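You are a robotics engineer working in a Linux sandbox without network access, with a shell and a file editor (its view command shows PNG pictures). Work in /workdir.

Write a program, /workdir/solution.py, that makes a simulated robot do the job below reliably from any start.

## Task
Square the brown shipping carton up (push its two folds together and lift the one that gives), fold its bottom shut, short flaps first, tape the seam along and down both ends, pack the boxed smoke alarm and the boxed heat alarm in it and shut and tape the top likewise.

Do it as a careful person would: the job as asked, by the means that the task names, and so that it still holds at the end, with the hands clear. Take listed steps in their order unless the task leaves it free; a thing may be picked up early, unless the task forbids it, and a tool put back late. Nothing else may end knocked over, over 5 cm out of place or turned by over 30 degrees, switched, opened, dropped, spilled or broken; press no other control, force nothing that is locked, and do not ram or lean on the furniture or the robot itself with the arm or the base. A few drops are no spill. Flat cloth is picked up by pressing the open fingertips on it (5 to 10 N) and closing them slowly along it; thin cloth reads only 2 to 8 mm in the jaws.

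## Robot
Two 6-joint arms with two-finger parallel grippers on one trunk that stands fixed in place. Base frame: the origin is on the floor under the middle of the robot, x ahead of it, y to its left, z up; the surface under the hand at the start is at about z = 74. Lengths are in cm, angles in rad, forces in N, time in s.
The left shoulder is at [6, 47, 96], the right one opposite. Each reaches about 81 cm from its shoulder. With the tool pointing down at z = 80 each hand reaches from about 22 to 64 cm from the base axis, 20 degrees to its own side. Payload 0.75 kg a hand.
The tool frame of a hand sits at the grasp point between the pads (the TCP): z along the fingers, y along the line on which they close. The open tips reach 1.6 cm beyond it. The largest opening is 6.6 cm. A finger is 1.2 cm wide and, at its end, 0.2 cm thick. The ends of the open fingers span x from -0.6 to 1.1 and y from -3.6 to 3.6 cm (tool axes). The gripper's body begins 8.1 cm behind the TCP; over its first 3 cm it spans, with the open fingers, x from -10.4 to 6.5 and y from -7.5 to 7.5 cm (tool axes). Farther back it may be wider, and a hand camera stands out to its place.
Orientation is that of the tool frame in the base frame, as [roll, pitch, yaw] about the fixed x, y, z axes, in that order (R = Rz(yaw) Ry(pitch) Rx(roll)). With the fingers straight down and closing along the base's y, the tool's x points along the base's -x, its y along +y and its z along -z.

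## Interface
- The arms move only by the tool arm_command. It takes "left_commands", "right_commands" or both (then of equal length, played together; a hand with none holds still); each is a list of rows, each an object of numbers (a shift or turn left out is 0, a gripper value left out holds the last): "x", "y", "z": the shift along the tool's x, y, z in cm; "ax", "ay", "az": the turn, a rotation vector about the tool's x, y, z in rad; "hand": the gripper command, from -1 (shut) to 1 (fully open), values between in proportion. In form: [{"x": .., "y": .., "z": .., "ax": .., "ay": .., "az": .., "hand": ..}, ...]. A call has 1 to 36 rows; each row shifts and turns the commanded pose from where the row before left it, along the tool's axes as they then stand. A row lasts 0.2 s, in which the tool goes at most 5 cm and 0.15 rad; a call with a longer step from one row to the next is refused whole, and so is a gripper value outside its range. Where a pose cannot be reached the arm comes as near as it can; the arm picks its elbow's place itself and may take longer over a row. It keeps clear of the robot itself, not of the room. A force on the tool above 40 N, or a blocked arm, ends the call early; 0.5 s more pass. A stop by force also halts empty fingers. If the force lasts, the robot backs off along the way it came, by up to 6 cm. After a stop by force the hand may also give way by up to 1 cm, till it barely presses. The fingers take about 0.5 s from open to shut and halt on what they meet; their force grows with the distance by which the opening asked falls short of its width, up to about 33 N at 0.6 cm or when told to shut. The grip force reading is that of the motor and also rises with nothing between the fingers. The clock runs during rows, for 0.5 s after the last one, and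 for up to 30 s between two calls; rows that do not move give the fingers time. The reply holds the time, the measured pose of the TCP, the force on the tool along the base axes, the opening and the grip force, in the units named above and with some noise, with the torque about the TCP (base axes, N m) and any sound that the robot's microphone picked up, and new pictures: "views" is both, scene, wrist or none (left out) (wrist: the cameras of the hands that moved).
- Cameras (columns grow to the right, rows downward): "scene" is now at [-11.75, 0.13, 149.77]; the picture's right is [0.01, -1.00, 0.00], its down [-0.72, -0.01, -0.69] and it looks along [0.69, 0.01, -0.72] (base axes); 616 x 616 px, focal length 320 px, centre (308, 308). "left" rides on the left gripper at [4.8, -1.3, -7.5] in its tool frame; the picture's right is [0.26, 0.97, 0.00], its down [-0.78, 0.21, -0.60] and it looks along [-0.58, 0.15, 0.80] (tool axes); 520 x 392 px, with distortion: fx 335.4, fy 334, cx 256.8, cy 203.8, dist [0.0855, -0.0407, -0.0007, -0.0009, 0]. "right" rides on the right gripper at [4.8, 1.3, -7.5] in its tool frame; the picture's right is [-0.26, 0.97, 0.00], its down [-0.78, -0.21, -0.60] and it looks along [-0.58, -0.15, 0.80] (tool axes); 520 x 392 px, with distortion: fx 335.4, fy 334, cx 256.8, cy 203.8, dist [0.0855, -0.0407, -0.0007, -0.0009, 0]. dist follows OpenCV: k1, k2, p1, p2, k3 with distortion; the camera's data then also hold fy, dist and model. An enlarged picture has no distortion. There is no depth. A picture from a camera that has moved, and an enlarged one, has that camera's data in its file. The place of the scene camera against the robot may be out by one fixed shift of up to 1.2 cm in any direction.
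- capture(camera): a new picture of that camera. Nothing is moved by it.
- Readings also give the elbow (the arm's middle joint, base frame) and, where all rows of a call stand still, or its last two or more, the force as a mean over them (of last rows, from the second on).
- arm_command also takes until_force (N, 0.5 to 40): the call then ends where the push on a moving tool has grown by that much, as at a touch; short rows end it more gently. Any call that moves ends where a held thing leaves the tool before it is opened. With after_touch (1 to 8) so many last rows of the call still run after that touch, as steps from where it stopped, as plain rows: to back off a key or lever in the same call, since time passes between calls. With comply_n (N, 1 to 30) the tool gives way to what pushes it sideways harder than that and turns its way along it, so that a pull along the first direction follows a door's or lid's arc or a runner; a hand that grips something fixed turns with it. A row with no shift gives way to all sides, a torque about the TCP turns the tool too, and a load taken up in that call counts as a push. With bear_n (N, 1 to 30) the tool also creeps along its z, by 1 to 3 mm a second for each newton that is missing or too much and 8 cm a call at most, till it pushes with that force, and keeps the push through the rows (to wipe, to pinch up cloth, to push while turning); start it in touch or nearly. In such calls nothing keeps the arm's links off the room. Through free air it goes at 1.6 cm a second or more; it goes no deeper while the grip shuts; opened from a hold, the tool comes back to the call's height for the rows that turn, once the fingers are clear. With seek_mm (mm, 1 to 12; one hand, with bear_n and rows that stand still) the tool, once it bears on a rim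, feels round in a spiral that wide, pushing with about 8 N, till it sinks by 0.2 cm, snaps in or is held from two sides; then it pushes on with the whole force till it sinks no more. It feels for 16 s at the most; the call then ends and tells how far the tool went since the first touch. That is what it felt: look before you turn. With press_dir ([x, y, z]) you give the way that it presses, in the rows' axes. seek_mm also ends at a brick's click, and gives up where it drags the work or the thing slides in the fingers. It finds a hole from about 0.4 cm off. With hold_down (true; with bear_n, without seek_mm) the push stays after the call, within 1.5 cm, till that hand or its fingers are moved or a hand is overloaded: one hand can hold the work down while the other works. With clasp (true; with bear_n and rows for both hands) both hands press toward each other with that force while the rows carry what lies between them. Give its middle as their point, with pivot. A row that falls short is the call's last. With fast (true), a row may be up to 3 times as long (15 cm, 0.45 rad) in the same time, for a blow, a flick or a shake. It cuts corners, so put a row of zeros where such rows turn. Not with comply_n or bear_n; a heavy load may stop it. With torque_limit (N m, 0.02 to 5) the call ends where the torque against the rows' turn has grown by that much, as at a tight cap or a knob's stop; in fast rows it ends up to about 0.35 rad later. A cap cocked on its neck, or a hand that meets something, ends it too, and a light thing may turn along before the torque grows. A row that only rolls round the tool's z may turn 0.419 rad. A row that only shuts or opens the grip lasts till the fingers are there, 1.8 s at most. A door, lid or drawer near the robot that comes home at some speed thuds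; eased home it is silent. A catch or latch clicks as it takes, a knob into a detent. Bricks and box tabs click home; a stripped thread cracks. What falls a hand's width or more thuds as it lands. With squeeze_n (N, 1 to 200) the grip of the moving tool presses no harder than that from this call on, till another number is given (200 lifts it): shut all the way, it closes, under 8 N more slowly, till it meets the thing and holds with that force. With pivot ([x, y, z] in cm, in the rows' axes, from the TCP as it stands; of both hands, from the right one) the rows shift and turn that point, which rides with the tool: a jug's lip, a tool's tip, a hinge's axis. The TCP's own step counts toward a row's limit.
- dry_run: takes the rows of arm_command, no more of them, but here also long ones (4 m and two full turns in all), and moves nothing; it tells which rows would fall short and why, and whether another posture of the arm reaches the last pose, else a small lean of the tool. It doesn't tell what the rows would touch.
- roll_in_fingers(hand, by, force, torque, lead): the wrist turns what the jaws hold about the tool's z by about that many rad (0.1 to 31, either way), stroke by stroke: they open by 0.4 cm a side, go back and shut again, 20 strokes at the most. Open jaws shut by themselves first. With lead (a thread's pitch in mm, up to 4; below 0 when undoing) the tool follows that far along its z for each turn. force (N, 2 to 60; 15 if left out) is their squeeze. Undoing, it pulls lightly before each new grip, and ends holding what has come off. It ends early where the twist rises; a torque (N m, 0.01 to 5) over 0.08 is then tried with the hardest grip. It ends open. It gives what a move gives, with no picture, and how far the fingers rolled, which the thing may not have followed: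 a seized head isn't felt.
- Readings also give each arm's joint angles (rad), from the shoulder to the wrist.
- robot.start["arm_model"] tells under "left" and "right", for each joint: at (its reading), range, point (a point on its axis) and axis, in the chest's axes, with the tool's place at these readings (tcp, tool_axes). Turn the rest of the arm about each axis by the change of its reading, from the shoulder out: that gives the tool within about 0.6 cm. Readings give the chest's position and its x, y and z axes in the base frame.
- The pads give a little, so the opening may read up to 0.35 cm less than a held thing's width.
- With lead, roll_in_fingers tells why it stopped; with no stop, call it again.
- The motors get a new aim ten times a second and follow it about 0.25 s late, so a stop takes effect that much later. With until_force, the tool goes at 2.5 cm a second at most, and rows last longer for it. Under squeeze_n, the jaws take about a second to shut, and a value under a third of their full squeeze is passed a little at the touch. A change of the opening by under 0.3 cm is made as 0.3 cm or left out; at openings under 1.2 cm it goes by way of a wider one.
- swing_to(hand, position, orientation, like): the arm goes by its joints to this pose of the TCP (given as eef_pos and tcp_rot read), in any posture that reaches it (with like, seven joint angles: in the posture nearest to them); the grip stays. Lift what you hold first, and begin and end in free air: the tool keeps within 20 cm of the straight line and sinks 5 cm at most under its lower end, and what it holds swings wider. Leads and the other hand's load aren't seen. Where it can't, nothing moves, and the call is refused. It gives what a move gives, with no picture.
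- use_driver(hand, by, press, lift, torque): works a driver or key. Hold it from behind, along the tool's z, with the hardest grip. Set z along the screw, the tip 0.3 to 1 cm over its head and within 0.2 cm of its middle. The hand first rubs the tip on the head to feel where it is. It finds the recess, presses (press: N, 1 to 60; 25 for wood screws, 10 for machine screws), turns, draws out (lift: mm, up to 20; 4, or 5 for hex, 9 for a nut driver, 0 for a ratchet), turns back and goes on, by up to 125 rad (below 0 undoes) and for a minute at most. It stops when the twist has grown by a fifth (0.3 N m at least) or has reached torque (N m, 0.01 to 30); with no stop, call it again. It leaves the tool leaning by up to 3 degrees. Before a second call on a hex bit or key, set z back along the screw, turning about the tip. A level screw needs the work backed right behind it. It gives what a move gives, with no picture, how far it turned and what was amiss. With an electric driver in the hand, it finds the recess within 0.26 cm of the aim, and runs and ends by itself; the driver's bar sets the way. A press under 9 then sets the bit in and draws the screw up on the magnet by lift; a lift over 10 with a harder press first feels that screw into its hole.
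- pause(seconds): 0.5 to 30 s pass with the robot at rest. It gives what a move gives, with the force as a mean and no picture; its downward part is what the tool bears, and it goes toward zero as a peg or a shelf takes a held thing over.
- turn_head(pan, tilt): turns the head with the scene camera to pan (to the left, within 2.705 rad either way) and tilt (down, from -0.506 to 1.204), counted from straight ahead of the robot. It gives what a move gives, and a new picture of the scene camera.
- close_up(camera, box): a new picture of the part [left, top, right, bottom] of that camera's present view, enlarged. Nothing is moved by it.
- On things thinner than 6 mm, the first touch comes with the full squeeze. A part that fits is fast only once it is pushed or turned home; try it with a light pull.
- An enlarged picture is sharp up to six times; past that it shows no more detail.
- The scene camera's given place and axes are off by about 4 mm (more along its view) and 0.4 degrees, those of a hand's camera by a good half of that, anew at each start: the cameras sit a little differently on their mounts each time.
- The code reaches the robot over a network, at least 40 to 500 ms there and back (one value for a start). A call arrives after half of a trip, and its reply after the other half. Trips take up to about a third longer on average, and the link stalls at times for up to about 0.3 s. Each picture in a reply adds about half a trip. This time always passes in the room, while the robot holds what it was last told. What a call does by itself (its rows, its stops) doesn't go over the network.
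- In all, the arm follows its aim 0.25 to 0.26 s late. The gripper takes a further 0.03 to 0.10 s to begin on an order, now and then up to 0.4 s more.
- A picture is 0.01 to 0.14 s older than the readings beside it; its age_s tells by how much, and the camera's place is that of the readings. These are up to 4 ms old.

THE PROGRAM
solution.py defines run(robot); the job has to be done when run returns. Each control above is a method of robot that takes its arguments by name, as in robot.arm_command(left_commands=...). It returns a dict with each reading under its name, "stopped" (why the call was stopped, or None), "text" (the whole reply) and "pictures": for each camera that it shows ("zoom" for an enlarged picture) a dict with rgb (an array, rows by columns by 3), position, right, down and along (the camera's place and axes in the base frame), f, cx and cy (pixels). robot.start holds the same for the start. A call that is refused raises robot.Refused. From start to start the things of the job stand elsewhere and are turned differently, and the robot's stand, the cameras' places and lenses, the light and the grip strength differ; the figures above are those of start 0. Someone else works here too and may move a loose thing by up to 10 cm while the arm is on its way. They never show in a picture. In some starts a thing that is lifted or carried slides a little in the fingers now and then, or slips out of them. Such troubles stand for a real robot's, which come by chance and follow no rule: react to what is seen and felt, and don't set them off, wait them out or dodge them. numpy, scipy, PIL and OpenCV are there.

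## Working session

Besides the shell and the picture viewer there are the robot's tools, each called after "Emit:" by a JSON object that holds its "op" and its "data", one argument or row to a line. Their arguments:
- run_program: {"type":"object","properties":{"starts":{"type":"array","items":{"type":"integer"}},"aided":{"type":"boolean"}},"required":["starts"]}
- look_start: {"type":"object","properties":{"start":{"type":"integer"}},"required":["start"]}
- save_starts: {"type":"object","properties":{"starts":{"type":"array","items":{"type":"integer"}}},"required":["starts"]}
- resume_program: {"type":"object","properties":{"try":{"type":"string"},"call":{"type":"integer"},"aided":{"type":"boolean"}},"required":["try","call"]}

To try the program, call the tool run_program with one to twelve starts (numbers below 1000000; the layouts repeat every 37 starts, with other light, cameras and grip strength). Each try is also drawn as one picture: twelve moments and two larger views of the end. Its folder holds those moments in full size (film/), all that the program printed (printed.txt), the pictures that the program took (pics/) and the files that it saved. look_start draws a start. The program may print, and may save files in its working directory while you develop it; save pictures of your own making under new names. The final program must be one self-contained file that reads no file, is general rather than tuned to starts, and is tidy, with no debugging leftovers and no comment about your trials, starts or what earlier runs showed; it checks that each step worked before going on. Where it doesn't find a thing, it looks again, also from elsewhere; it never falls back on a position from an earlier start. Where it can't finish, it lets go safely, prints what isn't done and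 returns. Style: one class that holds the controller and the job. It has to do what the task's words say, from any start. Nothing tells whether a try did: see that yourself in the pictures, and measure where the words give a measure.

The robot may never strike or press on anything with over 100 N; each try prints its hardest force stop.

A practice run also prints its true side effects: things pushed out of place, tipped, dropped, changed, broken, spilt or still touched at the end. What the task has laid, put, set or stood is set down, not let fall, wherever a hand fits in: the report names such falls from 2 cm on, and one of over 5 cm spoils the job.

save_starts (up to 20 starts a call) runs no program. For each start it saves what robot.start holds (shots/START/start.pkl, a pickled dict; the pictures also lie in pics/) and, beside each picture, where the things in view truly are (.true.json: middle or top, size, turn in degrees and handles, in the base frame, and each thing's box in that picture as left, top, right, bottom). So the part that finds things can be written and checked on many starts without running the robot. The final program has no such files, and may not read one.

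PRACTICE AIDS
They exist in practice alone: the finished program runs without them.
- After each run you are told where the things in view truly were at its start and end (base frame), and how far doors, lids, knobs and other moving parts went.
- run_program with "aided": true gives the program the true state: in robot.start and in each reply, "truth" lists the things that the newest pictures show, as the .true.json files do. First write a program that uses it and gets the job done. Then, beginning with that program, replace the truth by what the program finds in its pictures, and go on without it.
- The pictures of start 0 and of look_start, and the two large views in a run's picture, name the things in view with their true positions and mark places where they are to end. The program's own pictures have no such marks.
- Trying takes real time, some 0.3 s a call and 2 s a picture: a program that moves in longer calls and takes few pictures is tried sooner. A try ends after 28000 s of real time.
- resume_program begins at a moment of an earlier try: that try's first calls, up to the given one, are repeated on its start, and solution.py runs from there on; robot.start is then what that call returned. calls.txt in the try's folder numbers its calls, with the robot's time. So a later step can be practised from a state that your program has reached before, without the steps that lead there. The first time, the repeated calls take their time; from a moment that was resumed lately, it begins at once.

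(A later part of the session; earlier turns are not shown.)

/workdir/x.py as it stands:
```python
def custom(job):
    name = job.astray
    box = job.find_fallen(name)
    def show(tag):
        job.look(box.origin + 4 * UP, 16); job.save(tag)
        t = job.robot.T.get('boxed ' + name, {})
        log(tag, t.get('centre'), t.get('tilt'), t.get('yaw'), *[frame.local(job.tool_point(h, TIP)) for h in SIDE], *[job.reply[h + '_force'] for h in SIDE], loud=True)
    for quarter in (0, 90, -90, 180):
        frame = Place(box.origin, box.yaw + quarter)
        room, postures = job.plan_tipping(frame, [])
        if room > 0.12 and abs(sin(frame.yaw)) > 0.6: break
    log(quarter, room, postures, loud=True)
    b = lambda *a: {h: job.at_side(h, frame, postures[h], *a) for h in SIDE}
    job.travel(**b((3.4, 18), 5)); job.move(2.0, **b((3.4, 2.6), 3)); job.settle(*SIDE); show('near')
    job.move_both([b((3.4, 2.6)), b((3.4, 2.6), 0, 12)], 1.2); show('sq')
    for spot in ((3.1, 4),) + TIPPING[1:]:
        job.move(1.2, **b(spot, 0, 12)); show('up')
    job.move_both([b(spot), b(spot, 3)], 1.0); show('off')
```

```bash
cd /workdir && sed -n 1,330p src/e_job.py
```

```text
    # ------------------------------------------------------------------------ the boxes

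    @staticmethod
    def on_box(place, grasp, height=0.0, jaw=0.0, weight=BOX_WEIGHT):
        """The aim for a grasp, which is given in the box's frame, with the box that high over the place."""
        return Aim(place.at(*grasp.pos) + height * UP, place.rot @ grasp.rot, jaw, np.r_[weight * UP, 0, 0, 0])

    def other_boxes(self, name):
        return [place for other, (_, place) in self.seen.items() if other in BOXES and other != name]

    def plan_parking(self, box, others, slot):
        """The hand, the grasp and the place in the slot with which a box is moved most easily."""
        outline, best = hand_outline(OPEN), None
        for hand, yaw, lean, tilt in product(SIDE, (0, 180), range(-50, 51, 10), (0, -8, 8)):
            grasp = Aim(vec(0, 0, BOX[2] - 1.8), rz(yaw) @ rx(tilt) @ ry(lean) @ DOWN)
            aim = self.on_box(box, grasp)
            taking = joint_margin(hand, [aim, aim.shifted(12 * UP)])
            if taking < 0.1:
                continue
            points = aim.pos + outline @ aim.rot.T
            room = min([clearance(points, other, BOX) for other in others] + [points[:, 2].min() - TABLE])
            beyond = points[points[:, 2] < TABLE + 28, 0].max() - max(box.origin[0] + 4, 54)
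            for place in (Place(slot, 90), Place(slot, -90)):
                margin = min(taking, joint_margin(hand, [self.on_box(place, grasp, h) for h in (0, 7)]))
                cost = (abs(lean) + 4 * abs(tilt) + 4 * max(beyond, 0) + 40 * max(1.5 - room, 0)
                        + 100 * max(0.4 - margin, 0))
                if margin > 0.1 and (best is None or cost < best[0]):
                    best = cost, hand, grasp, place
        if best is None:
            raise Trouble("a box is out of reach")
        return best[1:]

    def take_box(self, name, box, hand, grasp):
        aim = self.on_box(box, grasp, 0, OPEN, 0)
        self.astray = name
        self.travel(**{hand: aim.shifted(9 * UP)})
        self.move(**{hand: aim.shifted(6 * UP)})
        self.settle(hand)
        self.confirm(name)
        self.move(1.0, **{hand: aim})
        self.grip(hand, BOX[1] - 0.2, lambda: self.carry_box(hand, grasp, box, 14))

    def carry_box(self, hand, grasp, place, height):
        self.travel(**{hand: self.on_box(place, grasp, height)})
        self.set_down(hand, grasp, place)

    def set_down(self, hand, grasp, place):
        self.move(1.0, **{hand: self.on_box(place, grasp, 1.0)})
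        self.settle(hand)
        self.move(0.5, **{hand: self.on_box(place, grasp, -0.3, weight=0)})
        self.release(hand)
        self.move(2.0, **{hand: self.on_box(place, grasp, 7, OPEN, 0)})
        self.astray = None

    @staticmethod
    def at_side(hand, box, posture, spot, gap=0.0, push=0.0):
        """The back of a shut finger on a side of a fallen box; the spot is y and z in the box's frame."""
        end = SIDE[hand] * np.sign(sin(box.yaw))
        return Aim.touching(box.at(end * (BOX[0] / 2 + gap), *spot), rz(wrap(box.yaw - 90, 180)) @ leaning(hand, 36, *posture),
                            TIP, 0, push * (0.1 * UP - end * box.rot[:, 0]))

    def plan_tipping(self, box, others):
        """How much room the hands have to raise the box's end that is toward y, and their best postures."""
        def room(hand, posture):
            aims = [self.at_side(hand, box, posture, spot, gap) for spot in (*TIPPING, (0, 24)) for gap in (0, 5)]
            points = np.vstack([aim.pos + hand_outline(0) @ aim.rot.T for aim in aims])
            return min([joint_margin(hand, aims)] + [clearance(points, other, BOX) / 4 for other in others])

        postures = {hand: max(product((-115, 115), range(-20, 21, 10)), key=partial(room, hand)) for hand in SIDE}
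        return min(room(hand, posture) for hand, posture in postures.items()), postures

    def tip_up(self, name, box):
        """Lifts a fallen box by one end, at best its top, so that it swings upright; tells if the hands got at it."""
        for quarter in (0, 90, -90, 180):
            frame = Place(box.origin, box.yaw + quarter)
            room, postures = self.plan_tipping(frame, self.other_boxes(name))
            self.note("q tipping", quarter, room, postures)
            if room > 0.12 and abs(sin(frame.yaw)) > 0.6:
                self.clasp(name, lambda *args: {hand: self.at_side(hand, frame, postures[hand], *args) for hand in SIDE},
                           TIPPING, 12)
                self.bands[name] = 0 if quarter else BAND
                return True
        return False

    def pick_up_fallen(self):
        """Stands the box last reached for up again if it has fallen over, sliding it first if it lies awkwardly."""
        name = self.astray
        for _ in range(5):
            box = name and self.find_fallen(name)
            if not box:
                return
            if not self.tip_up(name, box):
                x, y, z = box.origin
                goal = Place(vec(4, np.copysign(12, y), z) if z > DECK - 1 else vec(36, min(y, 18), z), box.yaw)
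                hand = "left" if y > 0 else "right"
                self.drag(name, box, goal, {hand: ((0, 0, BOX[1]), box.rot.T @ leaning(hand, 25, 0, -10))}, 2.5)
        raise Trouble(f"the {name} fell over and could not be stood up")

    def park(self, name):
        """Stands a box that has been found in the slot on the deck that is farther from the other box."""
        box, others = self.seen[name][1], self.other_boxes(name)
        slot = max(SLOTS, key=lambda slot: sum(np.linalg.norm(slot - other.origin) for other in others))
        hand, grasp, place = self.plan_parking(box, others, slot)
        self.take_box(name, box, hand, grasp)
        self.move(2.0, **{hand: self.on_box(box, grasp, DECK + 3 - box.origin[2])})
        self.carry_box(hand, grasp, place, 3)
        self.go_home(hand)

    def park_boxes(self):
        """Takes both boxes out of the way of the work on the carton."""
        self.pick_up_fallen()
        for _ in range(4):
            boxes = {name: self.find_box(name) for name in BOXES}
            waiting = [name for name, box in boxes.items() if box.origin[2] < DECK - 1]
            if not waiting:
                return
            self.park(min(waiting, key=lambda name: boxes[name].origin[0]))
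        raise Trouble("the boxes could not be set aside")

    def is_packed(self, name):
        """Whether the colour of a box's top shows inside the open carton."""
        self.centre("top")
        tops = self.carton.level(TABLE + 2 * BOARD + BOX[2])
        view = self.look(tops.origin, 18)
        spots = tops.origin + cuboid(range(-8, 9), range(-11, 12), [0]) @ tops.rot.T
        self.note("packed", name, np.sum(view.sample(view.evidence[BOXES[name]], spots) > 0.5))
        return np.sum(view.sample(view.evidence[BOXES[name]], spots) > 0.5) > 8

    def pack_box(self, name, along, grasp):
        """Stands a box in the carton, that far along the seam from its middle."""
        if self.is_packed(name):
            self.astray = None
            return
        self.pick_up_fallen()
        for _ in range(3):
            box = self.find_box(name)
            box = Place(box.origin, wrap(box.yaw - 90, 180) + 90)
            if box.origin[2] > DECK - 1 and joint_margin("right", [self.on_box(box, grasp, h) for h in (0, 14)]) > 0.05:
                break
            self.park(name)
        else:
            raise Trouble(f"the {name} could not be brought within reach")
        entry, place = (Place(self.carton.at(0, y, 0), self.carton.yaw + 90).level(TABLE + 2 * BOARD)
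                        for y in (min(0.7 * along, 0), along))
        self.take_box(name, box, "right", grasp)
        self.move(2.0, right=self.on_box(box, grasp, 14))
        self.travel(right=self.on_box(entry, grasp, 22.7))
        self.confirm("carton")
        self.move(1.5, right=[self.on_box(entry, grasp, 14), self.on_box(place, grasp, 12)])
        self.settle("right")
        self.note("over", self.tool_point("right", np.zeros(3)))
        self.set_down("right", grasp, place)
        self.move(right=self.on_box(entry, grasp, 18, OPEN, 0))
        self.go_home("right")
        if not self.is_packed(name):
            raise Trouble(f"the {name} is not in the carton")
        del self.seen[name]

    def pack(self):
        self.persist(self.spread_long_flaps)
        first, second = sorted(BOXES, key=lambda name: -self.find_box(name).origin[0])
        self.persist(self.pack_box, first, 5.7, Aim(vec(0, 0, BOX[2] - 1.5), rz(-90) @ leaning("right", 20)))
        self.persist(self.pack_box, second, -5.7, Aim(vec(1.7, 0, BOX[2] - 1.5), rz(-90) @ leaning("right", 0)))

    # ------------------------------------------------------------------------ squaring up

    def drag_flat(self, flat, angle, goal):
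        """Slides the flat carton with both hands, which turns it too, or else with the one that reaches it."""
        def reaches(hand, spot, rot):
            aim = Aim.touching(flat.at(*spot), flat.rot @ rot, LOWER_CORNER)
            return joint_margin(hand, [aim, aim.shifted(14 * UP)]) > 0.1

        contacts = {hand: ((-2, 11 * side - 1, 1.3), leaning(hand, 30)) for hand, side in SIDE.items()}
        if not all(reaches(hand, *contacts[hand]) for hand in SIDE):
            contacts = {hand: ((-2, -1, 1.3), rot) for hand, (spot, rot) in contacts.items() if reaches(hand, spot, rot)}
        if not contacts:
            raise Trouble("the flat carton is out of reach")
        self.drag("carton", flat, goal, contacts, 2.5 + WIDTH * sin(angle))

    def lay_out(self):
        """Brings the carton, unless it is well open, to where both hands get at its folds."""
        goal = Place(vec(38, max(-12, self.find_gun().origin[1] + 37.5), TABLE), 0)
        for _ in range(7):
            tube, angle = self.find_tube()
            if angle > 35 or tube.distance(goal) < 2 + angle / 4 and abs(tube.yaw) < 5 + angle / 4:
                return tube, angle
            self.drag_flat(tube, angle, goal)
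        raise Trouble("the flat carton could not be laid out")

    @staticmethod
    def at_fold(hand, fold, across, height, force=(0, 0, 0), lean=27):
        """Shut fingertips that far from the left fold and over the table."""
        return Aim.touching(fold.at(0, -across, height), fold.rot @ leaning(hand, lean), UPPER_CORNER, 0,
                            fold.rot @ vec(*force))

    def flank(self, tube):
        """Stands the fingertips on the table beside both folds; gives the place of the left ones."""
        def both(height):
            return {"left": self.at_fold("left", fold, -0.8, height), "right": self.at_fold("right", fold, FLAT + 2, height)}

        fold = Place(tube.at(0, FLAT / 2, 0), tube.yaw)
        self.travel(**both(16))
        self.move(2.0, **both(1.3))
        self.settle(*SIDE)
        self.confirm("carton")
        self.touch_down(*SIDE)
        return Place(fold.at(0, fold.local(self.tool_point("left", UPPER_CORNER))[1], 0), fold.yaw)

    def break_open(self, fold, rise):
        """Pushes the folds together and lifts the right one; the tip meets it `rise` over the table."""
        def both(press, right):
            return {"left": self.at_fold("left", fold, 0, stop, press), "right": self.at_fold("right", fold, *right)}

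        def tip(hand):
            return fold.local(self.tool_point(hand, UPPER_CORNER))[2]

        def swung(angle, radius, push=0):
            return both((0, -push / 2, -5), (LENGTH + radius * cos(angle), level + BOARD + radius * sin(angle),
                                             (0, push, 0), min(45, 20 + 0.7 * angle)))

        stop, level = tip("left"), tip("right") - 1.2 * sin(27)
        height = level + rise
        for _ in range(4):
            self.move(0.6, right=[self.at_fold("right", fold, FLAT + gap, height) for gap in (3.2, 1.4)])
            error = tip("right") - level - rise
            self.note("q approach", error)
            if abs(error) < 0.08:
                break
            height -= 0.8 * error
        self.move(0.6, right=self.at_fold("right", fold, FLAT, height, (0, 2, 0)))
        self.move(**both((0, -10, -6), (FLAT - 0.5, height, (0, 18, 0))))
        self.note("q pushed", stop, level, tip("left"), tip("right"))
        self.move(0.4, right=self.at_fold("right", fold, FLAT - 0.6, level + 3.2, (0, 18, 0)))
        self.move_both([swung(20, 17, 8), swung(35, 16.5), swung(50, 16.3), swung(60, 16.3)], 1.0)
        self.note("swung", fold.local(self.tool_point("right", UPPER_CORNER)))
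        self.move(1.5, right=[self.at_fold("right", fold, LENGTH + r * cos(a), r * sin(a), lean=45)
                              for a, r in ((48, 17.5), (35, 17.5), (22, 17.8), (14, 19), (18, 22))])

    @staticmethod
    def astride(fold, angle, jaw=2.6, back=0.0, push=0.0, press=0.0):
        """The right jaws astride the corner that was the right fold, with the walls at that angle."""
        lean = min(45, 90 - angle / 2)
        outward = vec(sin(angle), -cos(angle))
        along, closing = vec(-sin(lean), -cos(lean)), vec(-cos(lean), sin(lean))
        corner = vec(LENGTH, BOARD) + WIDTH * vec(cos(angle), sin(angle))
        face = corner + BOARD * outward
        if lean < 90 - angle:
            normal, offset = closing, closing @ face + jaw / 2
        else:
            normal, offset = outward, outward @ (face + closing * jaw / 2)
        tips = np.linalg.solve([vec(0, 1), normal], [corner[1] + BOARD - closing[1] * jaw / 2, offset])
        across, height = tips - back * along
        return Aim.touching(fold.at(0, -across, height), fold.rot @ rx(lean) @ DOWN, TIP, jaw,
                            fold.rot @ vec(0, push, -press))

    def bend_square(self, fold, angle):
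        """Swings the walls well past upright, so that they spring back to it.

        Up to upright the left hand keeps the carton from sliding, then the right one by pressing on it.
        """
        def swung(angles):
            return [self.astride(fold, a, push=np.interp(a, [angle, angle + 15, 50, 90], [0, 7, 7, 4])) for a in angles]

        self.travel(right=self.astride(fold, angle, back=9))
        self.move(1.0, right=self.astride(fold, angle))
        self.move(1.5, right=swung(np.linspace(angle, 60, 8)[1:]))
        self.note("bend 60", self.miss("right"), fold.local(self.tool_point("left", UPPER_CORNER)))
        self.move(left=self.at_fold("left", fold, 0, 0.9, (0, 0, -5), 49))
        self.move(1.0, right=swung(range(65, 86, 5)))
        self.note("bend 85", self.miss("right"), fold.local(self.tool_point("left", UPPER_CORNER)))
        fold = Place(fold.at(0, fold.local(self.tool_point("left", UPPER_CORNER))[1], 0), fold.yaw)
        self.move(0.7, right=[self.astride(fold, 90, push=4)] + [self.astride(fold, 92, jaw, push=4) for jaw in (3.4, 4.2, 5)])
        self.note("bend open", self.miss("right"), fold.local(self.tool_point("left", UPPER_CORNER)))
        self.move(right=self.astride(fold, 92, 5, push=4, press=14))
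        self.note("bend pressed", self.miss("right"), fold.local(self.tool_point("left", UPPER_CORNER)))
        self.move(left=[self.at_fold("left", fold, *point, lean=49) for point in ((-0.3, 1), (-4, 3), (-9, 25))])
        self.go_home("left")
        self.note("bend alone", self.miss("right"))
        self.move(1.5, right=[self.astride(fold, a, 5, press=np.interp(a, [95, 120], [14, 4])) for a in range(97, 138, 5)])
        self.note("bent", self.miss("right"))
        self.reply = self.robot.pause(seconds=3)
        self.move(1.5, right=[self.astride(fold, a, 5, press=2) for a in range(132, 86, -5)])
        self.lift(8, "right")
        self.go_home("right")

    def square_up(self):
        tube, angle = self.lay_out()
        if angle < 75:
            fold = self.flank(tube)
            if angle < AJAR:
                self.break_open(fold, next(self.rises))
            self.lift(12, "right")
            tube, angle = self.find_tube((tube, angle + 8))
            if angle < AJAR:
                raise Trouble("the carton did not open")
            self.bend_square(Place(tube.at(0, FLAT / 2, 0), tube.yaw), max(angle, 10))
            tube, angle = self.find_tube((tube, 88))
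        if abs(angle - 90) > 15:
            raise Trouble("the carton did not stay square")

    # ------------------------------------------------------------------------ turning the carton

    def tumble(self, start, first, end):
        """Clasps the end walls at `start` and stands the carton at the work place with that end up.

        On the way the hands, and with them the carton, pitch about the seam's line from the angle `first`.
        """
        def clasping(stage, gap=0.0, push=0.0):
            place, pitch = stage
            return {hand: Aim.touching(place.at(0, side * (END + gap), 0), place.rot @ ry(pitch) @ leaning(hand, 75, 180),
                                       UPPER_CORNER, jaw, place.rot @ vec(0, -side * push, 0.04 * push))
                    for hand, side in SIDE.items()}

        height, last, jaw = CLASPS[end]
        aloft = WORK.level(TABLE + 19.5 if first != last else height + 3)
        way = [(start, first), (start.raised(3), first)]
        way += [(aloft, pitch) for pitch in np.linspace(first, last, 1 + abs(last - first) // 5)]
        self.clasp("carton", clasping, way + [(WORK.level(height + rise), last) for rise in (1, -0.3)], 12)
        self.carton = WORK

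    def stand_up(self):
        """Stands the lying tube on end, its bottom flaps up."""
        tube, angle = self.find_tube()
        self.tumble(Place(tube.at(0, WIDTH / 2 * (1 - cos(angle)), FLANK), tube.yaw), -90, "bottom")

    def turn_over(self):
        self.slide(WORK, "bottom")
        self.tumble(self.carton.raised(-8.7), 90, "top")
```

```bash
cd /workdir && sed -n 330,730p src/e_job.py
```

```text
    def centre(self, end):
        """Sees to it that the open carton stands at the work place."""
        height, pitch, _ = CLASPS[end]
        for _ in range(3):
            self.find_carton(end, is_open=True)
            if self.carton.distance(WORK) < 3 and abs(self.carton.yaw) < 9:
                return
            self.tumble(self.carton.level(height), pitch, end)
        raise Trouble("the carton could not be put in place")

    @staticmethod
    def at_corners(place, gap=0.0, push=0.0):
        """Each hand's open fingertips either side of one of two opposite corners."""
        twist, aims = 24, {}
        for hand, side in SIDE.items():
            middle = side * vec(FLANK + gap - OPEN / 2 * cos(twist), END + gap - OPEN / 2 * sin(twist), 0)
            aims[hand] = Aim.touching(place.at(*middle) - 2.2 * UP, place.rot @ rz(-twist) @ leaning(hand, 26),
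                                      UPPER_CORNER, OPEN, -push * place.rot @ unit(middle * vec(0.5, 1, 0)))
        return aims

    def slide(self, goal, end):
        """Slides and turns the carton on the table."""
        goal = goal.level(HINGES[end])
        for leeway in (1, 1, 1.3, 1.6, 2, 2):
            self.find_carton(end)
            start = self.carton
            if start.distance(goal) < 1.5 * leeway and abs(start.yaw - goal.yaw) < 4.5 * leeway:
                return
            self.travel(**self.at_corners(start.raised(4), 2))
            self.move(2.0, **self.at_corners(start, 1.5))
            self.confirm("carton")
            shares = np.linspace(0, 1, 2 + int(abs(goal.yaw - start.yaw) / 5))
            self.move(1.0, **self.at_corners(start))
            self.move_both([self.at_corners(start.toward(goal, share), 0, 3) for share in shares], 1.2)
            self.note("slide moved", *[goal.local(self.tool_point(hand, UPPER_CORNER)) for hand in SIDE])
            self.move_both([self.at_corners(goal), self.at_corners(goal, 1.5)], 1.0)
            self.carton = goal
            self.move(**self.at_corners(self.carton.raised(4), 2))
            self.go_home(*SIDE)
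        raise Trouble("the carton could not be turned on the table")

    # ------------------------------------------------------------------------ folding

    @staticmethod
    def on_flap(hinge, angle, radius, off=0.0):
        """Distance from the carton's middle and height of a point on a flap's outer face."""
        off += BOARD / 2
        return hinge - radius * sin(angle) + off * cos(angle), radius * cos(angle) + off * sin(angle)

    def fold_short_flaps(self, limit):
        """Creases both and leaves the open right jaws on them, a finger on each; gives their way out."""
        carton, lane, hinge = self.carton, 4.5, LENGTH / 2 + BOARD / 2

        def right(angle, radius, tip, lean, push=0.0, off=0.0):
            along, height = self.on_flap(hinge, angle, radius, off)
            return Aim.touching(carton.at(lane, -along, height), carton.rot @ rx(lean) @ DOWN, tip, OPEN,
                                carton.rot @ vec(0, push * cos(angle), -push * sin(angle)))

        def by_tip(angle, push=0.0, off=0.0):
            return right(angle, 6.5, vec(0, -3.4, 1.6), np.interp(angle, [0, 100], [42, 20]), push, off + 0.1)

        def by_rim(angle, push=0.0):
            return right(angle, FLAP, vec(0, -4.55, -1.0), np.interp(angle, [50, 95], [40, 22]), push)

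        def pair(angle, off=0.0):
            push = 0 if off else np.interp(angle, [0, 15], [0, 3])
            left = self.on_flap(hinge, angle, np.interp(angle, [0, 90], [6.3, 4.8]), off + 0.7 * cos(angle) ** 2)
            return {"left": Aim.touching(carton.at(lane, *left), carton.rot @ leaning("left", 45), vec(0.4, 0, 1.6), 0,
                                         carton.rot @ vec(0, -push * cos(angle), -push * sin(angle))),
                    "right": by_tip(angle, push, off)}

        self.travel(**{hand: aim.shifted(8 * UP) for hand, aim in pair(0, 4).items()})
        self.move(**pair(0, 4))
        self.settle(*SIDE)
        self.confirm("carton")
        self.move_both([pair(angle) for angle in np.linspace(0, 95, 16)], 1.5)
        self.note("short")
        self.move(1.5, right=[by_tip(angle) for angle in (80, 65, 50)] + [by_tip(50, off=3), by_rim(50).shifted(2 * UP)])
        self.settle("right")
        self.note("released")
        self.move(1.0, right=[by_rim(angle, np.interp(angle, [50, 90, 97], [0, 2.5, 5])) for angle in np.linspace(50, limit, 7)])
        self.move(left=[Aim.touching(carton.at(*point), carton.rot @ leaning("left", 45), TIP)
                        for point in ((lane, 11, 4), (lane, 16, 12))])
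        self.note("wedge", carton.local(self.tool_point("right", vec(0, 3.4, 1.6))))
        return [by_rim(limit).shifted(carton.rot @ vec(0, *shift)) for shift in ((0, 1.5), (0, 4), (-5, 13))]

    def on_long_flap(self, hand, angle, radius, along, off):
        """A point on the near flap for the left hand, or on the far one for the right, toward the hand's end."""
        across, height = self.on_flap(FLANK - BOARD / 2, angle, radius, off)
        return self.carton.at(-SIDE[hand] * across, SIDE[hand] * along, BOARD + height)

    def pinching(self, hand, grasp, angle, jaw=0.0, back=0.0):
        """A grasp of a long flap is given by how far along the seam it is, and by the hand's lean and roll."""
        along, lean, roll = grasp
        rot = self.carton.rot @ leaning(hand, lean, roll, SIDE[hand] * angle)
        return Aim(self.on_long_flap(hand, angle, 7.3, along, -BOARD / 2) - back * rot[:, 2], rot, jaw)

    def crease(self, grasp, angles, *hands):
        """Takes long flaps between the pads at the first angle and bends them through the others."""
        def at(*args):
            return {hand: self.pinching(hand, grasp, *args) for hand in hands}

        self.travel(**{hand: aim.shifted(5 * UP) for hand, aim in at(angles[0], 6, 7).items()})
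        self.move(**at(angles[0], 6, 5))
        self.settle(*hands)
        if len(hands) == 2:
            self.confirm("carton")
        self.move(1.5, **at(angles[0], 6))
        self.play({hand: [aim] * 3 for hand, aim in at(angles[0]).items()})
        self.note("pinched", [self.opening(hand) for hand in hands])
        if not all(0.12 < self.opening(hand) < 0.6 for hand in hands):
            raise Trouble("a long flap was missed")
        self.move_both([at(angle) for angle in angles], 1.2)

    def spread_long_flaps(self):
        """Bends them outward, so that they stand in the way of neither a box nor the short flaps."""
        grasp = 7, 30, 0
        self.centre("top")
        self.crease(grasp, (0, -7, -15, -22, -15, -9), *SIDE)
        self.play({hand: [self.pinching(hand, grasp, -9, 3)] * 3 for hand in SIDE})
        self.move(2.0, **{hand: self.pinching(hand, grasp, -9, 3, 6) for hand in SIDE})
        self.go_home(*SIDE)
        self.note("spread")

    def fold_long_flap(self, hand, withdrawal=None):
        """Folds the hand's flap and leaves the hand on it.

        A flap that is merely pushed takes the light carton along. So it is bent between the pads,
        and then pressed down by the outer finger while the inner one stands before its rim.
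        """
        carton, side = self.carton, SIDE[hand]
        grasp = 10.3, 64, 90 - 90 * side

        def pressing(angle, forward_lean, jaw, push):
            rot = carton.rot @ leaning(hand, *grasp[1:], side * forward_lean)
            return Aim.touching(self.on_long_flap(hand, angle, 6.1, 9.1, 0), rot,
                                TIP + side * vec(0.6, -jaw / 2, 0), jaw, -push * UP)

        self.crease(grasp, range(-5, 61, 5), hand)
        self.note("long creased")
        self.move(1.0, **{hand: [pressing(61, 56, 1.3, 2), pressing(63, 40, 2.4, 3), pressing(66, 20, 3.8, 4),
                                 pressing(74, 0, 4.4, 4)]})
        self.note("long", carton.local(self.tool_point(hand, TIP)))
        if withdrawal:
            self.move(1.5, right=withdrawal)
        self.move(0.7, **{hand: [pressing(82, -6, 4.4, 6), pressing(90, -10, 4.4, 8)]})
        self.move(0.4, **{hand: [pressing(90, -10, jaw, 8) for jaw in (3.4, 2.4, 1.3)]})
        self.note("long shut", carton.local(self.tool_point(hand, TIP)))
        if self.miss(hand)[2] > 1.2:
            raise Trouble("a long flap did not go down")

    def fold_shut(self, end):
        """Leaves the long flaps ajar, as they spring back, with the short ones under them."""
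        self.centre(end)
        self.fold_long_flap("left", self.fold_short_flaps(102 if end == "bottom" else 97))
        self.fold_long_flap("right")
        self.lift(12, *SIDE)
        self.go_home(*SIDE)
        bend = self.find_carton(end)
        self.note("folded", bend)
        if bend < 30:
            raise Trouble("the flaps did not stay folded")

    # ------------------------------------------------------------------------ taping

    @staticmethod
    def gun_aim(place, height=0.0, jaw=0.0, weight=GUN_WEIGHT):
        """The right hand on the handle of the gun, which is that high over the place."""
        return Aim.touching(place.at(*GUN_MIDDLE) + height * UP, place.rot @ GUN_GRASP.rot,
                            (GUN_MIDDLE - GUN_GRASP.pos) @ GUN_GRASP.rot, jaw, weight * UP)

    def within_reach(self, gun):
        """The gun turned about its handle by as little as keeps the forearm's joint off its limit."""
        handle = gun.at(*GUN_GRASP.pos)
        for twist in (0, 6, 12, 18, -6, -12, -18):
            place = Place(handle + rz(twist) @ (gun.origin - handle), gun.yaw + twist)
            if joint_margin("right", [self.gun_aim(place, height) for height in (0, 7, 30)]) > 0.12:
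                return place
        raise Trouble("the tape gun is out of reach")

    def take_gun(self, gun):
        place = self.within_reach(gun)
        hover, grasp = (self.gun_aim(place, height, 5.5, 0) for height in (7, 0))
        self.travel(right=hover.shifted(14 * UP))
        self.move(right=hover)
        self.settle("right")
        self.confirm("tape gun")
        self.move(1.0, right=grasp)
        self.settle("right")
        self.grip("right", HANDLE, self.return_gun)
        self.gun_grasp = GUN_GRASP
        self.move(1.0, right=self.gun_aim(place, 6))
        self.move(right=self.gun_aim(place, 30))

    def return_gun(self):
        place = self.within_reach(self.gun_home)
        self.travel(right=self.gun_aim(place, 30))
        self.move(right=self.gun_aim(place, 3))
        self.settle("right")
        self.move(0.5, right=self.gun_aim(place, 0.6 + self.gun_grasp.pos[2] - GUN_GRASP.pos[2]))
        self.touch_down("right")
        self.release("right", 5.5)
        self.move(2.0, right=self.aim["right"].shifted(20 * UP))
        self.go_home("right")

    @property
    def roller(self):
        return (GUN_ROLLER - self.gun_grasp.pos) @ self.gun_grasp.rot

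    def rolling(self, along, height, tilt, force=(0, 0), frame=None):
        """The gun upright, tilted forward by `tilt`, its roller at that point of the seam's plane."""
        frame = frame or self.carton
        gun = frame.rot @ rx(-tilt) @ -np.eye(3)[::-1]
        push = frame.rot @ vec(0, *force)
        give = GUN_GIVE * (push @ gun[:, 1]) * gun[:, 1]
        aim = Aim.touching(frame.at(0, along, height) + give, gun @ self.gun_grasp.rot, self.roller, 0, push)
        weight = np.r_[GUN_WEIGHT * UP, np.cross(gun @ (GUN_MIDDLE - self.gun_grasp.pos), GUN_WEIGHT * UP) / 100]
        return aim._replace(wrench=aim.wrench + weight)

    def measure_gun(self):
        """Holds the gun upright and edge on to the camera, and sees how it sits in the fingers."""
        self.gun_grasp = GUN_GRASP._replace(rot=ry(-GUN_SAG) @ GUN_GRASP.rot)
        self.travel(right=self.rolling(0, 0, 0, frame=Place(vec(38, -40, TABLE + 14), 51)))
        view = self.look(self.aim["right"].pos - 4 * UP, 21)
        self.gun_grasp, share = view.fit_grasp(gun_shape, self.measured("right"), self.gun_grasp)
        self.note("gun held", self.gun_grasp.pos, np.degrees(rotvec(self.gun_grasp.rot @ GUN_GRASP.rot.T)), share)
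        sag = np.degrees(np.linalg.norm(rotvec(self.gun_grasp.rot @ GUN_GRASP.rot.T)))
        if share < 0.25 or sag > 13 or np.linalg.norm(self.gun_grasp.pos - GUN_GRASP.pos) > 1.6:
            raise Trouble("the tape gun has slid in the fingers")

    def roll(self, *legs, speed=0.8, limit=2.8):
        """Rolls through the legs; gives how far the roller ends from the last one (along, height)."""
        self.move(speed, right=[self.rolling(*leg) for leg in legs])
        aim = self.aim["right"]
        miss = (self.tool_point("right", self.roller) - aim.pos - aim.rot @ self.roller) @ self.carton.rot
        self.note("roll", np.round(legs[-1][:3], 1), miss)
        if np.linalg.norm(miss) > limit:
            raise Trouble("the roller left its track")
        return miss[1:]

    def hold_from_side(self):
        def aim(x, y, z, push=0):
            return Aim.touching(self.carton.at(x, y, z), self.carton.rot @ rz(120) @ leaning("right", 40),
                                LOWER_CORNER, 0, -push * UP)

        self.lift(3, "left")
        self.move(left=self.aim["left"].shifted(self.carton.rot @ vec(0, 8, 6)))
        self.travel(left=aim(7, 9, 9))
        self.move(1.5, left=[aim(6, 4, 3), aim(6, 4, 0.6), aim(6, 4, 0.6, 12)])

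    def roll_up(self):
        """Sticks the tape low on the first end wall and rolls up over its edge; gives the roller's place there."""
        wall, press = -END - ROLLER, (8, 0)
        start = self.rolling(wall - 3, 3, 0)
        self.travel(right=start.shifted(vec(-3, -10, 0)))
        self.move(2.0, right=[start, self.rolling(wall - 2, TAIL, -5)])
        self.settle("right")
        self.heard.clear()
        wall += self.roll((wall, TAIL, -5), (wall, TAIL, -5, press))[0]
        wall += self.roll((wall, TAIL, -5, press), (wall, -1.5, -5, press))[0]
        for height in np.arange(0, 3.7, 0.4):
            if self.roll((wall, height, -5, press), limit=7)[0] > 2:
                break
        if self.heard[-2:] != ["rip", "rip"]:
            raise Trouble("the tape did not stick to the first end wall")
        self.heard.clear()
        top = ROLLER + 1.5 * BOARD
        top += self.roll((wall + 3.2, height, -5), (wall + 3.2, top, -5, (0, -8)))[1]
        return wall + END + ROLLER, top

    def roll_over(self, edge, top):
        """Rolls on until the roller drops over the far edge; gives its place on the wall below."""
        for beyond in (-1.5, *np.arange(-0.7, 3, 0.5)):
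            ahead, above = self.roll((edge + beyond, top, np.interp(beyond, [-1.5, -0.7], [50, 56]), (0, -8)), limit=4.5)
            if above < -1.1:
                self.note("far edge")
                return edge + beyond + ahead - 0.75
        raise Trouble("the roller did not get to the end of the seam")

    def roll_down(self, wall, top):
        """Rolls down the far wall, and tilts the gun back until its blade cuts."""
        press, low = (-8, 0), top - ROLLER - 1.5 * BOARD + TAIL
        wall += self.roll((wall, top - 1.6, 62, (-4, -3)), (wall, top - 2.5, 65, press))[0]
        if "snap" in self.heard:
            raise Trouble("the tape broke")
        self.heard.clear()
        miss = self.roll((wall, low, 65, press))
        if "rip" not in self.heard:
            raise Trouble("the tape did not stick to the far end wall")
        wall, low = vec(wall, low) + miss * vec(1, -1)
        self.heard.clear()
        for tilt in (56, *range(48, 20, -4)):
            self.roll((wall, low, tilt, (-5, 0)), limit=4)
            if "snap" in self.heard:
                break
        self.roll((wall + 1, low, tilt), (wall + 3, low, tilt), (wall + 3, 6, 30), speed=1.5)

    def lay_tape(self):
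        self.measure_gun()
        middle, top = self.roll_up()
        top += self.roll((middle - 3, top, -5, (1, -8)))[1]
        self.note("on top")
        self.hold_from_side()
        top += self.roll((middle + 5, top, 17, (1, -8)), (middle + 9, top, 35, (1, -8)))[1]
        self.roll_down(self.roll_over(middle + END, top), top)

    def hold_shut(self):
        """Presses both long flaps down with the open left fingertips, near the end of the seam."""
        def aim(height, push=0.0):
            return Aim.touching(self.carton.at(0, 7.5, 0.6 + height), self.carton.rot @ leaning("left", 35),
                                LOWER_CORNER, OPEN, -push * UP)

        self.travel(left=aim(12))
        self.move(left=aim(7.5))
        self.confirm("carton")
        self.move(1.2, left=[aim(5), aim(2.5, 5), aim(0, 9), aim(0, 12)])
        self.note("held shut", self.carton.local(self.tool_point("left", LOWER_CORNER)))

    def tape(self, end):
        if end not in self.taped:
            self.slide(TAPING, end)
            self.hold_shut()
            self.find_carton(end)
            self.take_gun(self.find_gun())
            self.lay_tape()
            self.taped.add(end)
            self.lift(5, "left")
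            self.go_home("left")
            self.move(right=self.rolling(0, 8, 30))
            self.return_gun()
        if not self.shows_tape(end):
            self.taped.remove(end)
            raise Trouble("the tape has a gap")
        self.tidy_gun()

    def tidy_gun(self):
        """Makes sure that the gun lies as it did at first."""
        for tries_left in (2, 1, 0):
            gun = self.find_gun()
            if gun.distance(self.gun_home) < 3.5 and abs(wrap(gun.yaw - self.gun_home.yaw)) < 22:
                return
            if tries_left:
                self.take_gun(gun)
                self.return_gun()
        raise Trouble("the tape gun is not back in its place")

    def shows_tape(self, end):
        """Whether tape shows all along the seam and down the end wall that faces the camera."""
        self.find_carton(end)
        view = self.look(self.carton.origin, 18)
        strip = [(y, 1.5 * BOARD) for y in range(-11, 12)] + [(END, z) for z in (-1.5, -3, -4.5)]
        seen = [view.sample(view.evidence["tape"], np.array([self.carton.at(x, y, z) for x in (-1, 0, 1)])).mean()
                for y, z in strip]
        self.note("taped", np.round(seen, 1).min())
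        return min(seen) > 0

    # ------------------------------------------------------------------------ the job

    def get_ready(self):
        for hand in SIDE:
            self.swing(hand, self.reading(hand).shifted(UP))
        self.go_home(*SIDE)
        self.calibrate()
        self.gun_home = self.find_gun()

    def steps(self):
        return [("getting ready", self.get_ready),
                ("setting the boxes aside", lambda: self.persist(self.park_boxes, tries=6)),
                ("squaring the carton up", lambda: self.persist(self.square_up, tries=8)),
                ("standing the carton bottom up", lambda: self.persist(self.stand_up)),
                ("folding the bottom shut", lambda: self.persist(self.fold_shut, "bottom")),
                ("taping the bottom", lambda: self.persist(self.tape, "bottom", tries=5)),
                ("turning the carton over", lambda: self.persist(self.turn_over)),
                ("packing the alarms", self.pack),
                ("folding the top shut", lambda: self.persist(self.fold_shut, "top")),
                ("taping the top", lambda: self.persist(self.tape, "top", tries=5))]

    def run(self):
        steps = self.steps()
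        for index, (_, step) in enumerate(steps):
            try:
                step()
            except (Trouble, self.robot.Refused) as trouble:
                print(f"Not done, because {trouble}: " + ", ".join(name for name, _ in steps[index:]) + ".")
                with suppress(Trouble, self.robot.Refused):
                    self.clear_hands()
                return


def run(robot):
    CartonPacker(robot).run()
```

```bash
cd /workdir && cat src/z_dev.py build.py lg.py ed.py; tail -30 runs/115_start30/solution.py | cut -c1-200
```

```text
# ============================================================================ DEV
import sys, base64, json, pickle, time, traceback
np.set_printoptions(precision=2, suppress=True, linewidth=170)
STATE, FIRST, LAST, NOTES, LOUD = None, 0, 99, True, False
#CONFIG


def fmt(x):
    if isinstance(x, Place): return '(%.1f %.1f %.1f|%.0f)' % (*x.origin, x.yaw)
    if isinstance(x, (float, np.floating)): return '%.2f' % x
    return str(x)


def log(*a, loud=False):
    s = ' '.join(map(fmt, a)); open('log.txt', 'a').write(s + '\n')
    if loud or LOUD: print(s)


class Counting:
    def __init__(self, robot, n):
        self._r, self.n, self.start, self.Refused, self.heard, self.T, self.pic = robot, n, robot.start, robot.Refused, [], {}, None

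    def __getattr__(self, name):
        def call(**kw):
            self.n += 1
            r = getattr(self._r, name)(**kw)
            if r.get('pictures'):
                self.pic = next(iter(r['pictures'].values())); self.truth = r.get('truth') or []
                self.T = {t['name'].replace('brown shipping carton ', ''): t for t in self.truth}
            for l in r['text'].split('\n'):
                if l.startswith('heard'):
                    self.heard.append(l[7:])
                    if set(l[7:].replace(',', ' ').split()) - {'rip', 'snap'}: log('  HEARD', self.n, l[:100], loud=True)
                elif name not in ('dry_run', 'capture', 'close_up', 'turn_head') and not l.startswith(('hardest', 'stops so', 'time', 'left_', 'right_', 'chest', 'head', 'left joints', 'right joints', 'truth')) and l.strip():
                    log('  TEXT', self.n, l[:110], loud='left the tool' not in l)
            return r
        return call


def true_place(T, name, guess):
    if name in BOXES:
        t = T['boxed ' + name]; return Place(vec(*t['centre'][:2], t['foot_top_z'][0]), guess.yaw + wrap(t['yaw'] - guess.yaw, 180))
    if name == 'tape gun':
        t = T['red tape gun']; return Place(vec(*t['centre'][:2], TABLE), t['yaw'])
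    if name == 'carton' and guess.origin[2] > 75: return true_carton(T, guess)
    t = T['inside']; p = Place(vec(*t['top'][:2], TABLE), t['yaw'] + 90)
    return Place(p.at(5.7, -8.5, 0), p.yaw)


class Dev(CartonPacker):
    def save(self, tag, **more):
        cam, name = self.robot.pic, 'g%03d_%s' % (self.robot.n, tag.replace(' ', '_'))
        cv2.imwrite(name + '.png', cam['rgb'][:, :, ::-1])
        json.dump({k: (v.tolist() if hasattr(v, 'tolist') else v) for k, v in cam.items() if k != 'rgb'} | {'truth': self.robot.truth, 'corr': self.correction.tolist(), 'tint': self.table_tint.tolist(), 'read': {k: v for k, v in self.reply.items() if k.startswith(('left', 'right'))}} | more, open(name + '.json', 'w'))

    def state(self):
        T = self.robot.T; g = lambda n, k='now': T.get(n, {}).get(k)
        try: c = fmt(true_carton(T, self.carton))
        except Exception: c = ''
        r = lambda x: '-' if x is None else '%.0f' % x
        if 'back wall' in T and 'left wall' in T and abs(g('left wall', 'centre')[2] - 88.9) > 0.5 and (g('left bottom flap') or 0) < 5: c += ' %s %s' % (np.array(g('left wall', 'centre')), np.array(g('back wall', 'centre')))
        return f"| {c} wall {r(g('left wall'))} B {' '.join(r(g(n + ' bottom flap')) for n in ('left', 'right', 'front', 'back'))} T {' '.join(r(g(n + ' top flap')) for n in ('left', 'right', 'front', 'back'))}" + self.gun_state()

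    def gun_state(self):
        t = self.robot.T.get('red tape gun')
        if not t or t['centre'][2] < 82 or 'handles' not in t: return ''
        try: K = true_carton(self.robot.T, self.carton)
        except Exception: return ''
        c, h = K.local(np.array(t['centre']))[0], K.local(np.array(t['handles'][0]))[0]
        return ' gun x %.1f tilt %s' % (c + (c - h) * 1.5, t.get('tilt'))

    def note(self, tag, *a, loud=False):
        s = ''
        if tag == 'seen':
            if isinstance(a[1], Place):
                self.save(a[0], place=[*a[1].origin, a[1].yaw])
                try:
                    t = true_place(self.robot.T, a[0], a[1]); e = (a[1].origin - t.origin)[:2]; s = 'ERR %.2f %.2f %.1f' % (*e, wrap(a[1].yaw - t.yaw))
                    if a[0] in ('carton', 'lying carton'): s += ' ' + self.state()
                except Exception: pass
        elif tag == 'tip': self.save(tag)
        elif tag == 'still': self.save(tag, place=[*a[0].origin, a[0].yaw])
        elif tag not in ('roll', 'calibrated') and not tag.startswith('q ') and (NOTES is True or any(tag.startswith(n) for n in NOTES) or tag in ('end', 'failed', 'retry')):
            self.look(self.carton.origin if self.carton else vec(38, -10, 80), 30); self.save(tag); s = self.state()
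        log(self.robot.n, tag, *a, ' '.join(self.robot.heard), s, loud=loud); self.robot.heard.clear()

    def checkpoint(self, tag):
        st = {k: v for k, v in self.__dict__.items() if k not in ('robot', 'reply', 'overview', 'put_back', 'gun_rest', 'rises', 'seen')}
        plain = lambda v: ({'_t': type(v).__name__, 'v': tuple(v)} if isinstance(v, (Aim, Place)) else {k: plain(x) for k, x in v.items()} if isinstance(v, dict) else v)
        open('cp_%03d_%s.b64' % (self.robot.n, tag.replace(' ', '_')), 'wb').write(base64.b64encode(pickle.dumps((self.robot.n, plain(st)))))
        log('==', self.robot.n, 't=%.0f' % self.reply['time'], tag)


def true_carton(T, guess):
    yaws = [np.degrees(np.arctan2(t['axis'][1], t['axis'][0])) for n, t in T.items() if 'flap' in n and n[0] in 'fb']
    yaws = yaws or [np.degrees(np.arctan2(t['axis'][1], t['axis'][0])) + 90 for n, t in T.items() if 'flap' in n]
    yaw = guess.yaw + np.mean([wrap(y + 90 - guess.yaw, 180) for y in yaws])
    walls = {n: np.array(T[n]['centre']) for n in ('left wall', 'right wall', 'back wall', 'brown shipping carton') if n in T}
    for a, b in (('left wall', 'right wall'), ('back wall', 'brown shipping carton')):
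        if a in walls and b in walls: return Place((walls[a] + walls[b]) / 2, yaw)
    cs = []
    for n, w in walls.items():
        d = rz(yaw) @ (vec(0, 12.17, 0) if n[0] in 'lr' else vec(8.67, 0, 0))
        cs.append(min((w + d, w - d), key=lambda c: np.linalg.norm((c - guess.origin)[:2])))
    return Place(np.mean(cs, axis=0), yaw)


def run(robot):
    n, st = pickle.loads(base64.b64decode(STATE)) if STATE else (0, {})
    job = Dev(Counting(robot, n))
    rich = lambda v: ({'Aim': Aim, 'Place': Place}[v['_t']](*v['v']) if '_t' in v else {k: rich(x) for k, x in v.items()}) if isinstance(v, dict) else v
    job.__dict__.update(rich(st))
    if 'gun_rest' in st: job.gun_home = job.gun_rest
    try:
        if 'custom' in globals(): return custom(job)
        for i, (name, step) in enumerate(job.steps()):
            if FIRST <= i <= LAST:
                job.checkpoint('%d %s' % (i, name)); step()
        job.checkpoint('%d end' % (LAST + 1)); job.note('end', loud=True)
    except Exception:
        log('FAILED', repr(sys.exc_info()[1])[:200], [f'{f.name}:{f.lineno}' for f in traceback.extract_tb(sys.exc_info()[2])][1:], loud=True); job.note('failed', loud=True)
import sys,glob,re
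# build.py final | build.py [first last] [cp=run:call] [truth=0] [notes=a,b] [x=file]
parts=''.join(open(f).read() for f in sorted(glob.glob('src/[a-f]_*.py')))
a=sys.argv[1:]
if a==['final']:
    parts=re.sub(r'\n *self\.(note|checkpoint)\(.*','',parts)
    open('solution.py','w').write(parts.rstrip()+'\n'); sys.exit()
o=dict(x.split('=') for x in a if '=' in x); n=[int(x) for x in a if '=' not in x]
cfg=''
if n: cfg+='FIRST,LAST=%d,%d\n'%tuple(n)
if 'cp' in o:
    r,c=o['cp'].split(':'); f=glob.glob('runs/%s*/cp_%03d_*'%(r,int(c)))[0]; print(f); cfg+='STATE=%r\n'%open(f).read()
if 'loud' in o: cfg+='LOUD=True\n'
if 'notes' in o: cfg+='NOTES=%r\n'%[x for x in o['notes'].split(',') if x]
open('solution.py','w').write(parts+open('src/z_dev.py').read().replace('#CONFIG',cfg)+(open(o['x']).read() if 'x' in o else ''))
import sys,glob,re
# lg.py RUN [regex] : the lines of each start's log that match
for f in sorted(glob.glob('runs/%s_*/log.txt'%sys.argv[1])):
    print('---',f.split('/')[1])
    for l in open(f):
        if re.search(sys.argv[2] if len(sys.argv)>2 else 'retry|FAILED|failed|HEARD|TEXT|end ',l): print(l.rstrip()[:int(sys.argv[3]) if len(sys.argv)>3 else 200])
def sub(f,a,b,n=1):
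    f='src/'+f+'.py'; s=open(f).read(); assert a in s,(f,a); open(f,'w').write(s.replace(a,b,n))
def between(f,a,b,new):
    f='src/'+f+'.py'; s=open(f).read(); i=s.index(a); j=s.index(b,i+1) if b else len(s); open(f,'w').write(s[:i]+new+s[j:])


def run(robot):
    n, st = pickle.loads(base64.b64decode(STATE)) if STATE else (0, {})
    job = Dev(Counting(robot, n))
    rich = lambda v: ({'Aim': Aim, 'Place': Place}[v['_t']](*v['v']) if '_t' in v else {k: rich(x) for k, x in v.items()}) if isinstance(v, dict) else v
    job.__dict__.update(rich(st))
    if 'gun_rest' in st: job.gun_home = job.gun_rest
    try:
        if 'custom' in globals(): return custom(job)
        for i, (name, step) in enumerate(job.steps()):
            if FIRST <= i <= LAST:
                job.checkpoint('%d %s' % (i, name)); step()
        job.checkpoint('%d end' % (LAST + 1)); job.note('end', loud=True)
    except Exception:
        log('FAILED', repr(sys.exc_info()[1])[:200], [f'{f.name}:{f.lineno}' for f in traceback.extract_tb(sys.exc_info()[2])][1:], loud=True); job.note('failed', loud=True)
def custom(job):
    job.get_ready()
    boxes = {n: job.find_box(n) for n in BOXES}
    k = int(job.robot.start['left_eef_pos'][0] * 100)
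    name = sorted(boxes, key=lambda n: boxes[n].origin[0])[k % 2]
    box = boxes[name]; other = [b for n, b in boxes.items() if n != name][0]
    d = max((1, -1), key=lambda d: min(np.linalg.norm(box.at(0, 8 * d, 0) - other.origin), 13) - 2 * max(box.at(0, 13 * d, 0)[1] - 27, 0) - 2 * max(box.at(0, 13 * d, 0)[0] - 62, 0) - 2 * max(26 - box.
    a = lambda y, z: Aim.touching(box.at(0, d * y, z), leaning('left', 8, 0, -15), TIP, 0)
    job.travel(left=a(-5, 20)); job.move(2.0, left=[a(-5, 9.7), a(-3.5, 9.7)]); job.move(4.8, left=[a(1, 11), a(5.5, 11)]); job.move(left=a(5.5, 22)); job.go_home('left')
    job.look(); t = job.robot.T.get('boxed ' + name); log('toppled', name, t['centre'], t['yaw'], t['tilt'], loud=True)
    job.astray = name
    job.checkpoint('toppled')
    job.persist(job.park_boxes, tries=6)
    job.note('end', loud=True)
```

```bash
cd /workdir && cp x.py x_clasp.py && tail -13 runs/115_start30/solution.py > x_topple.py && head -2 x_topple.py && python3 build.py notes=x && python3 -c "import ast;ast.parse(open('solution.py').read())"
```

```text
    job.get_ready()
    boxes = {n: job.find_box(n) for n in BOXES}
```

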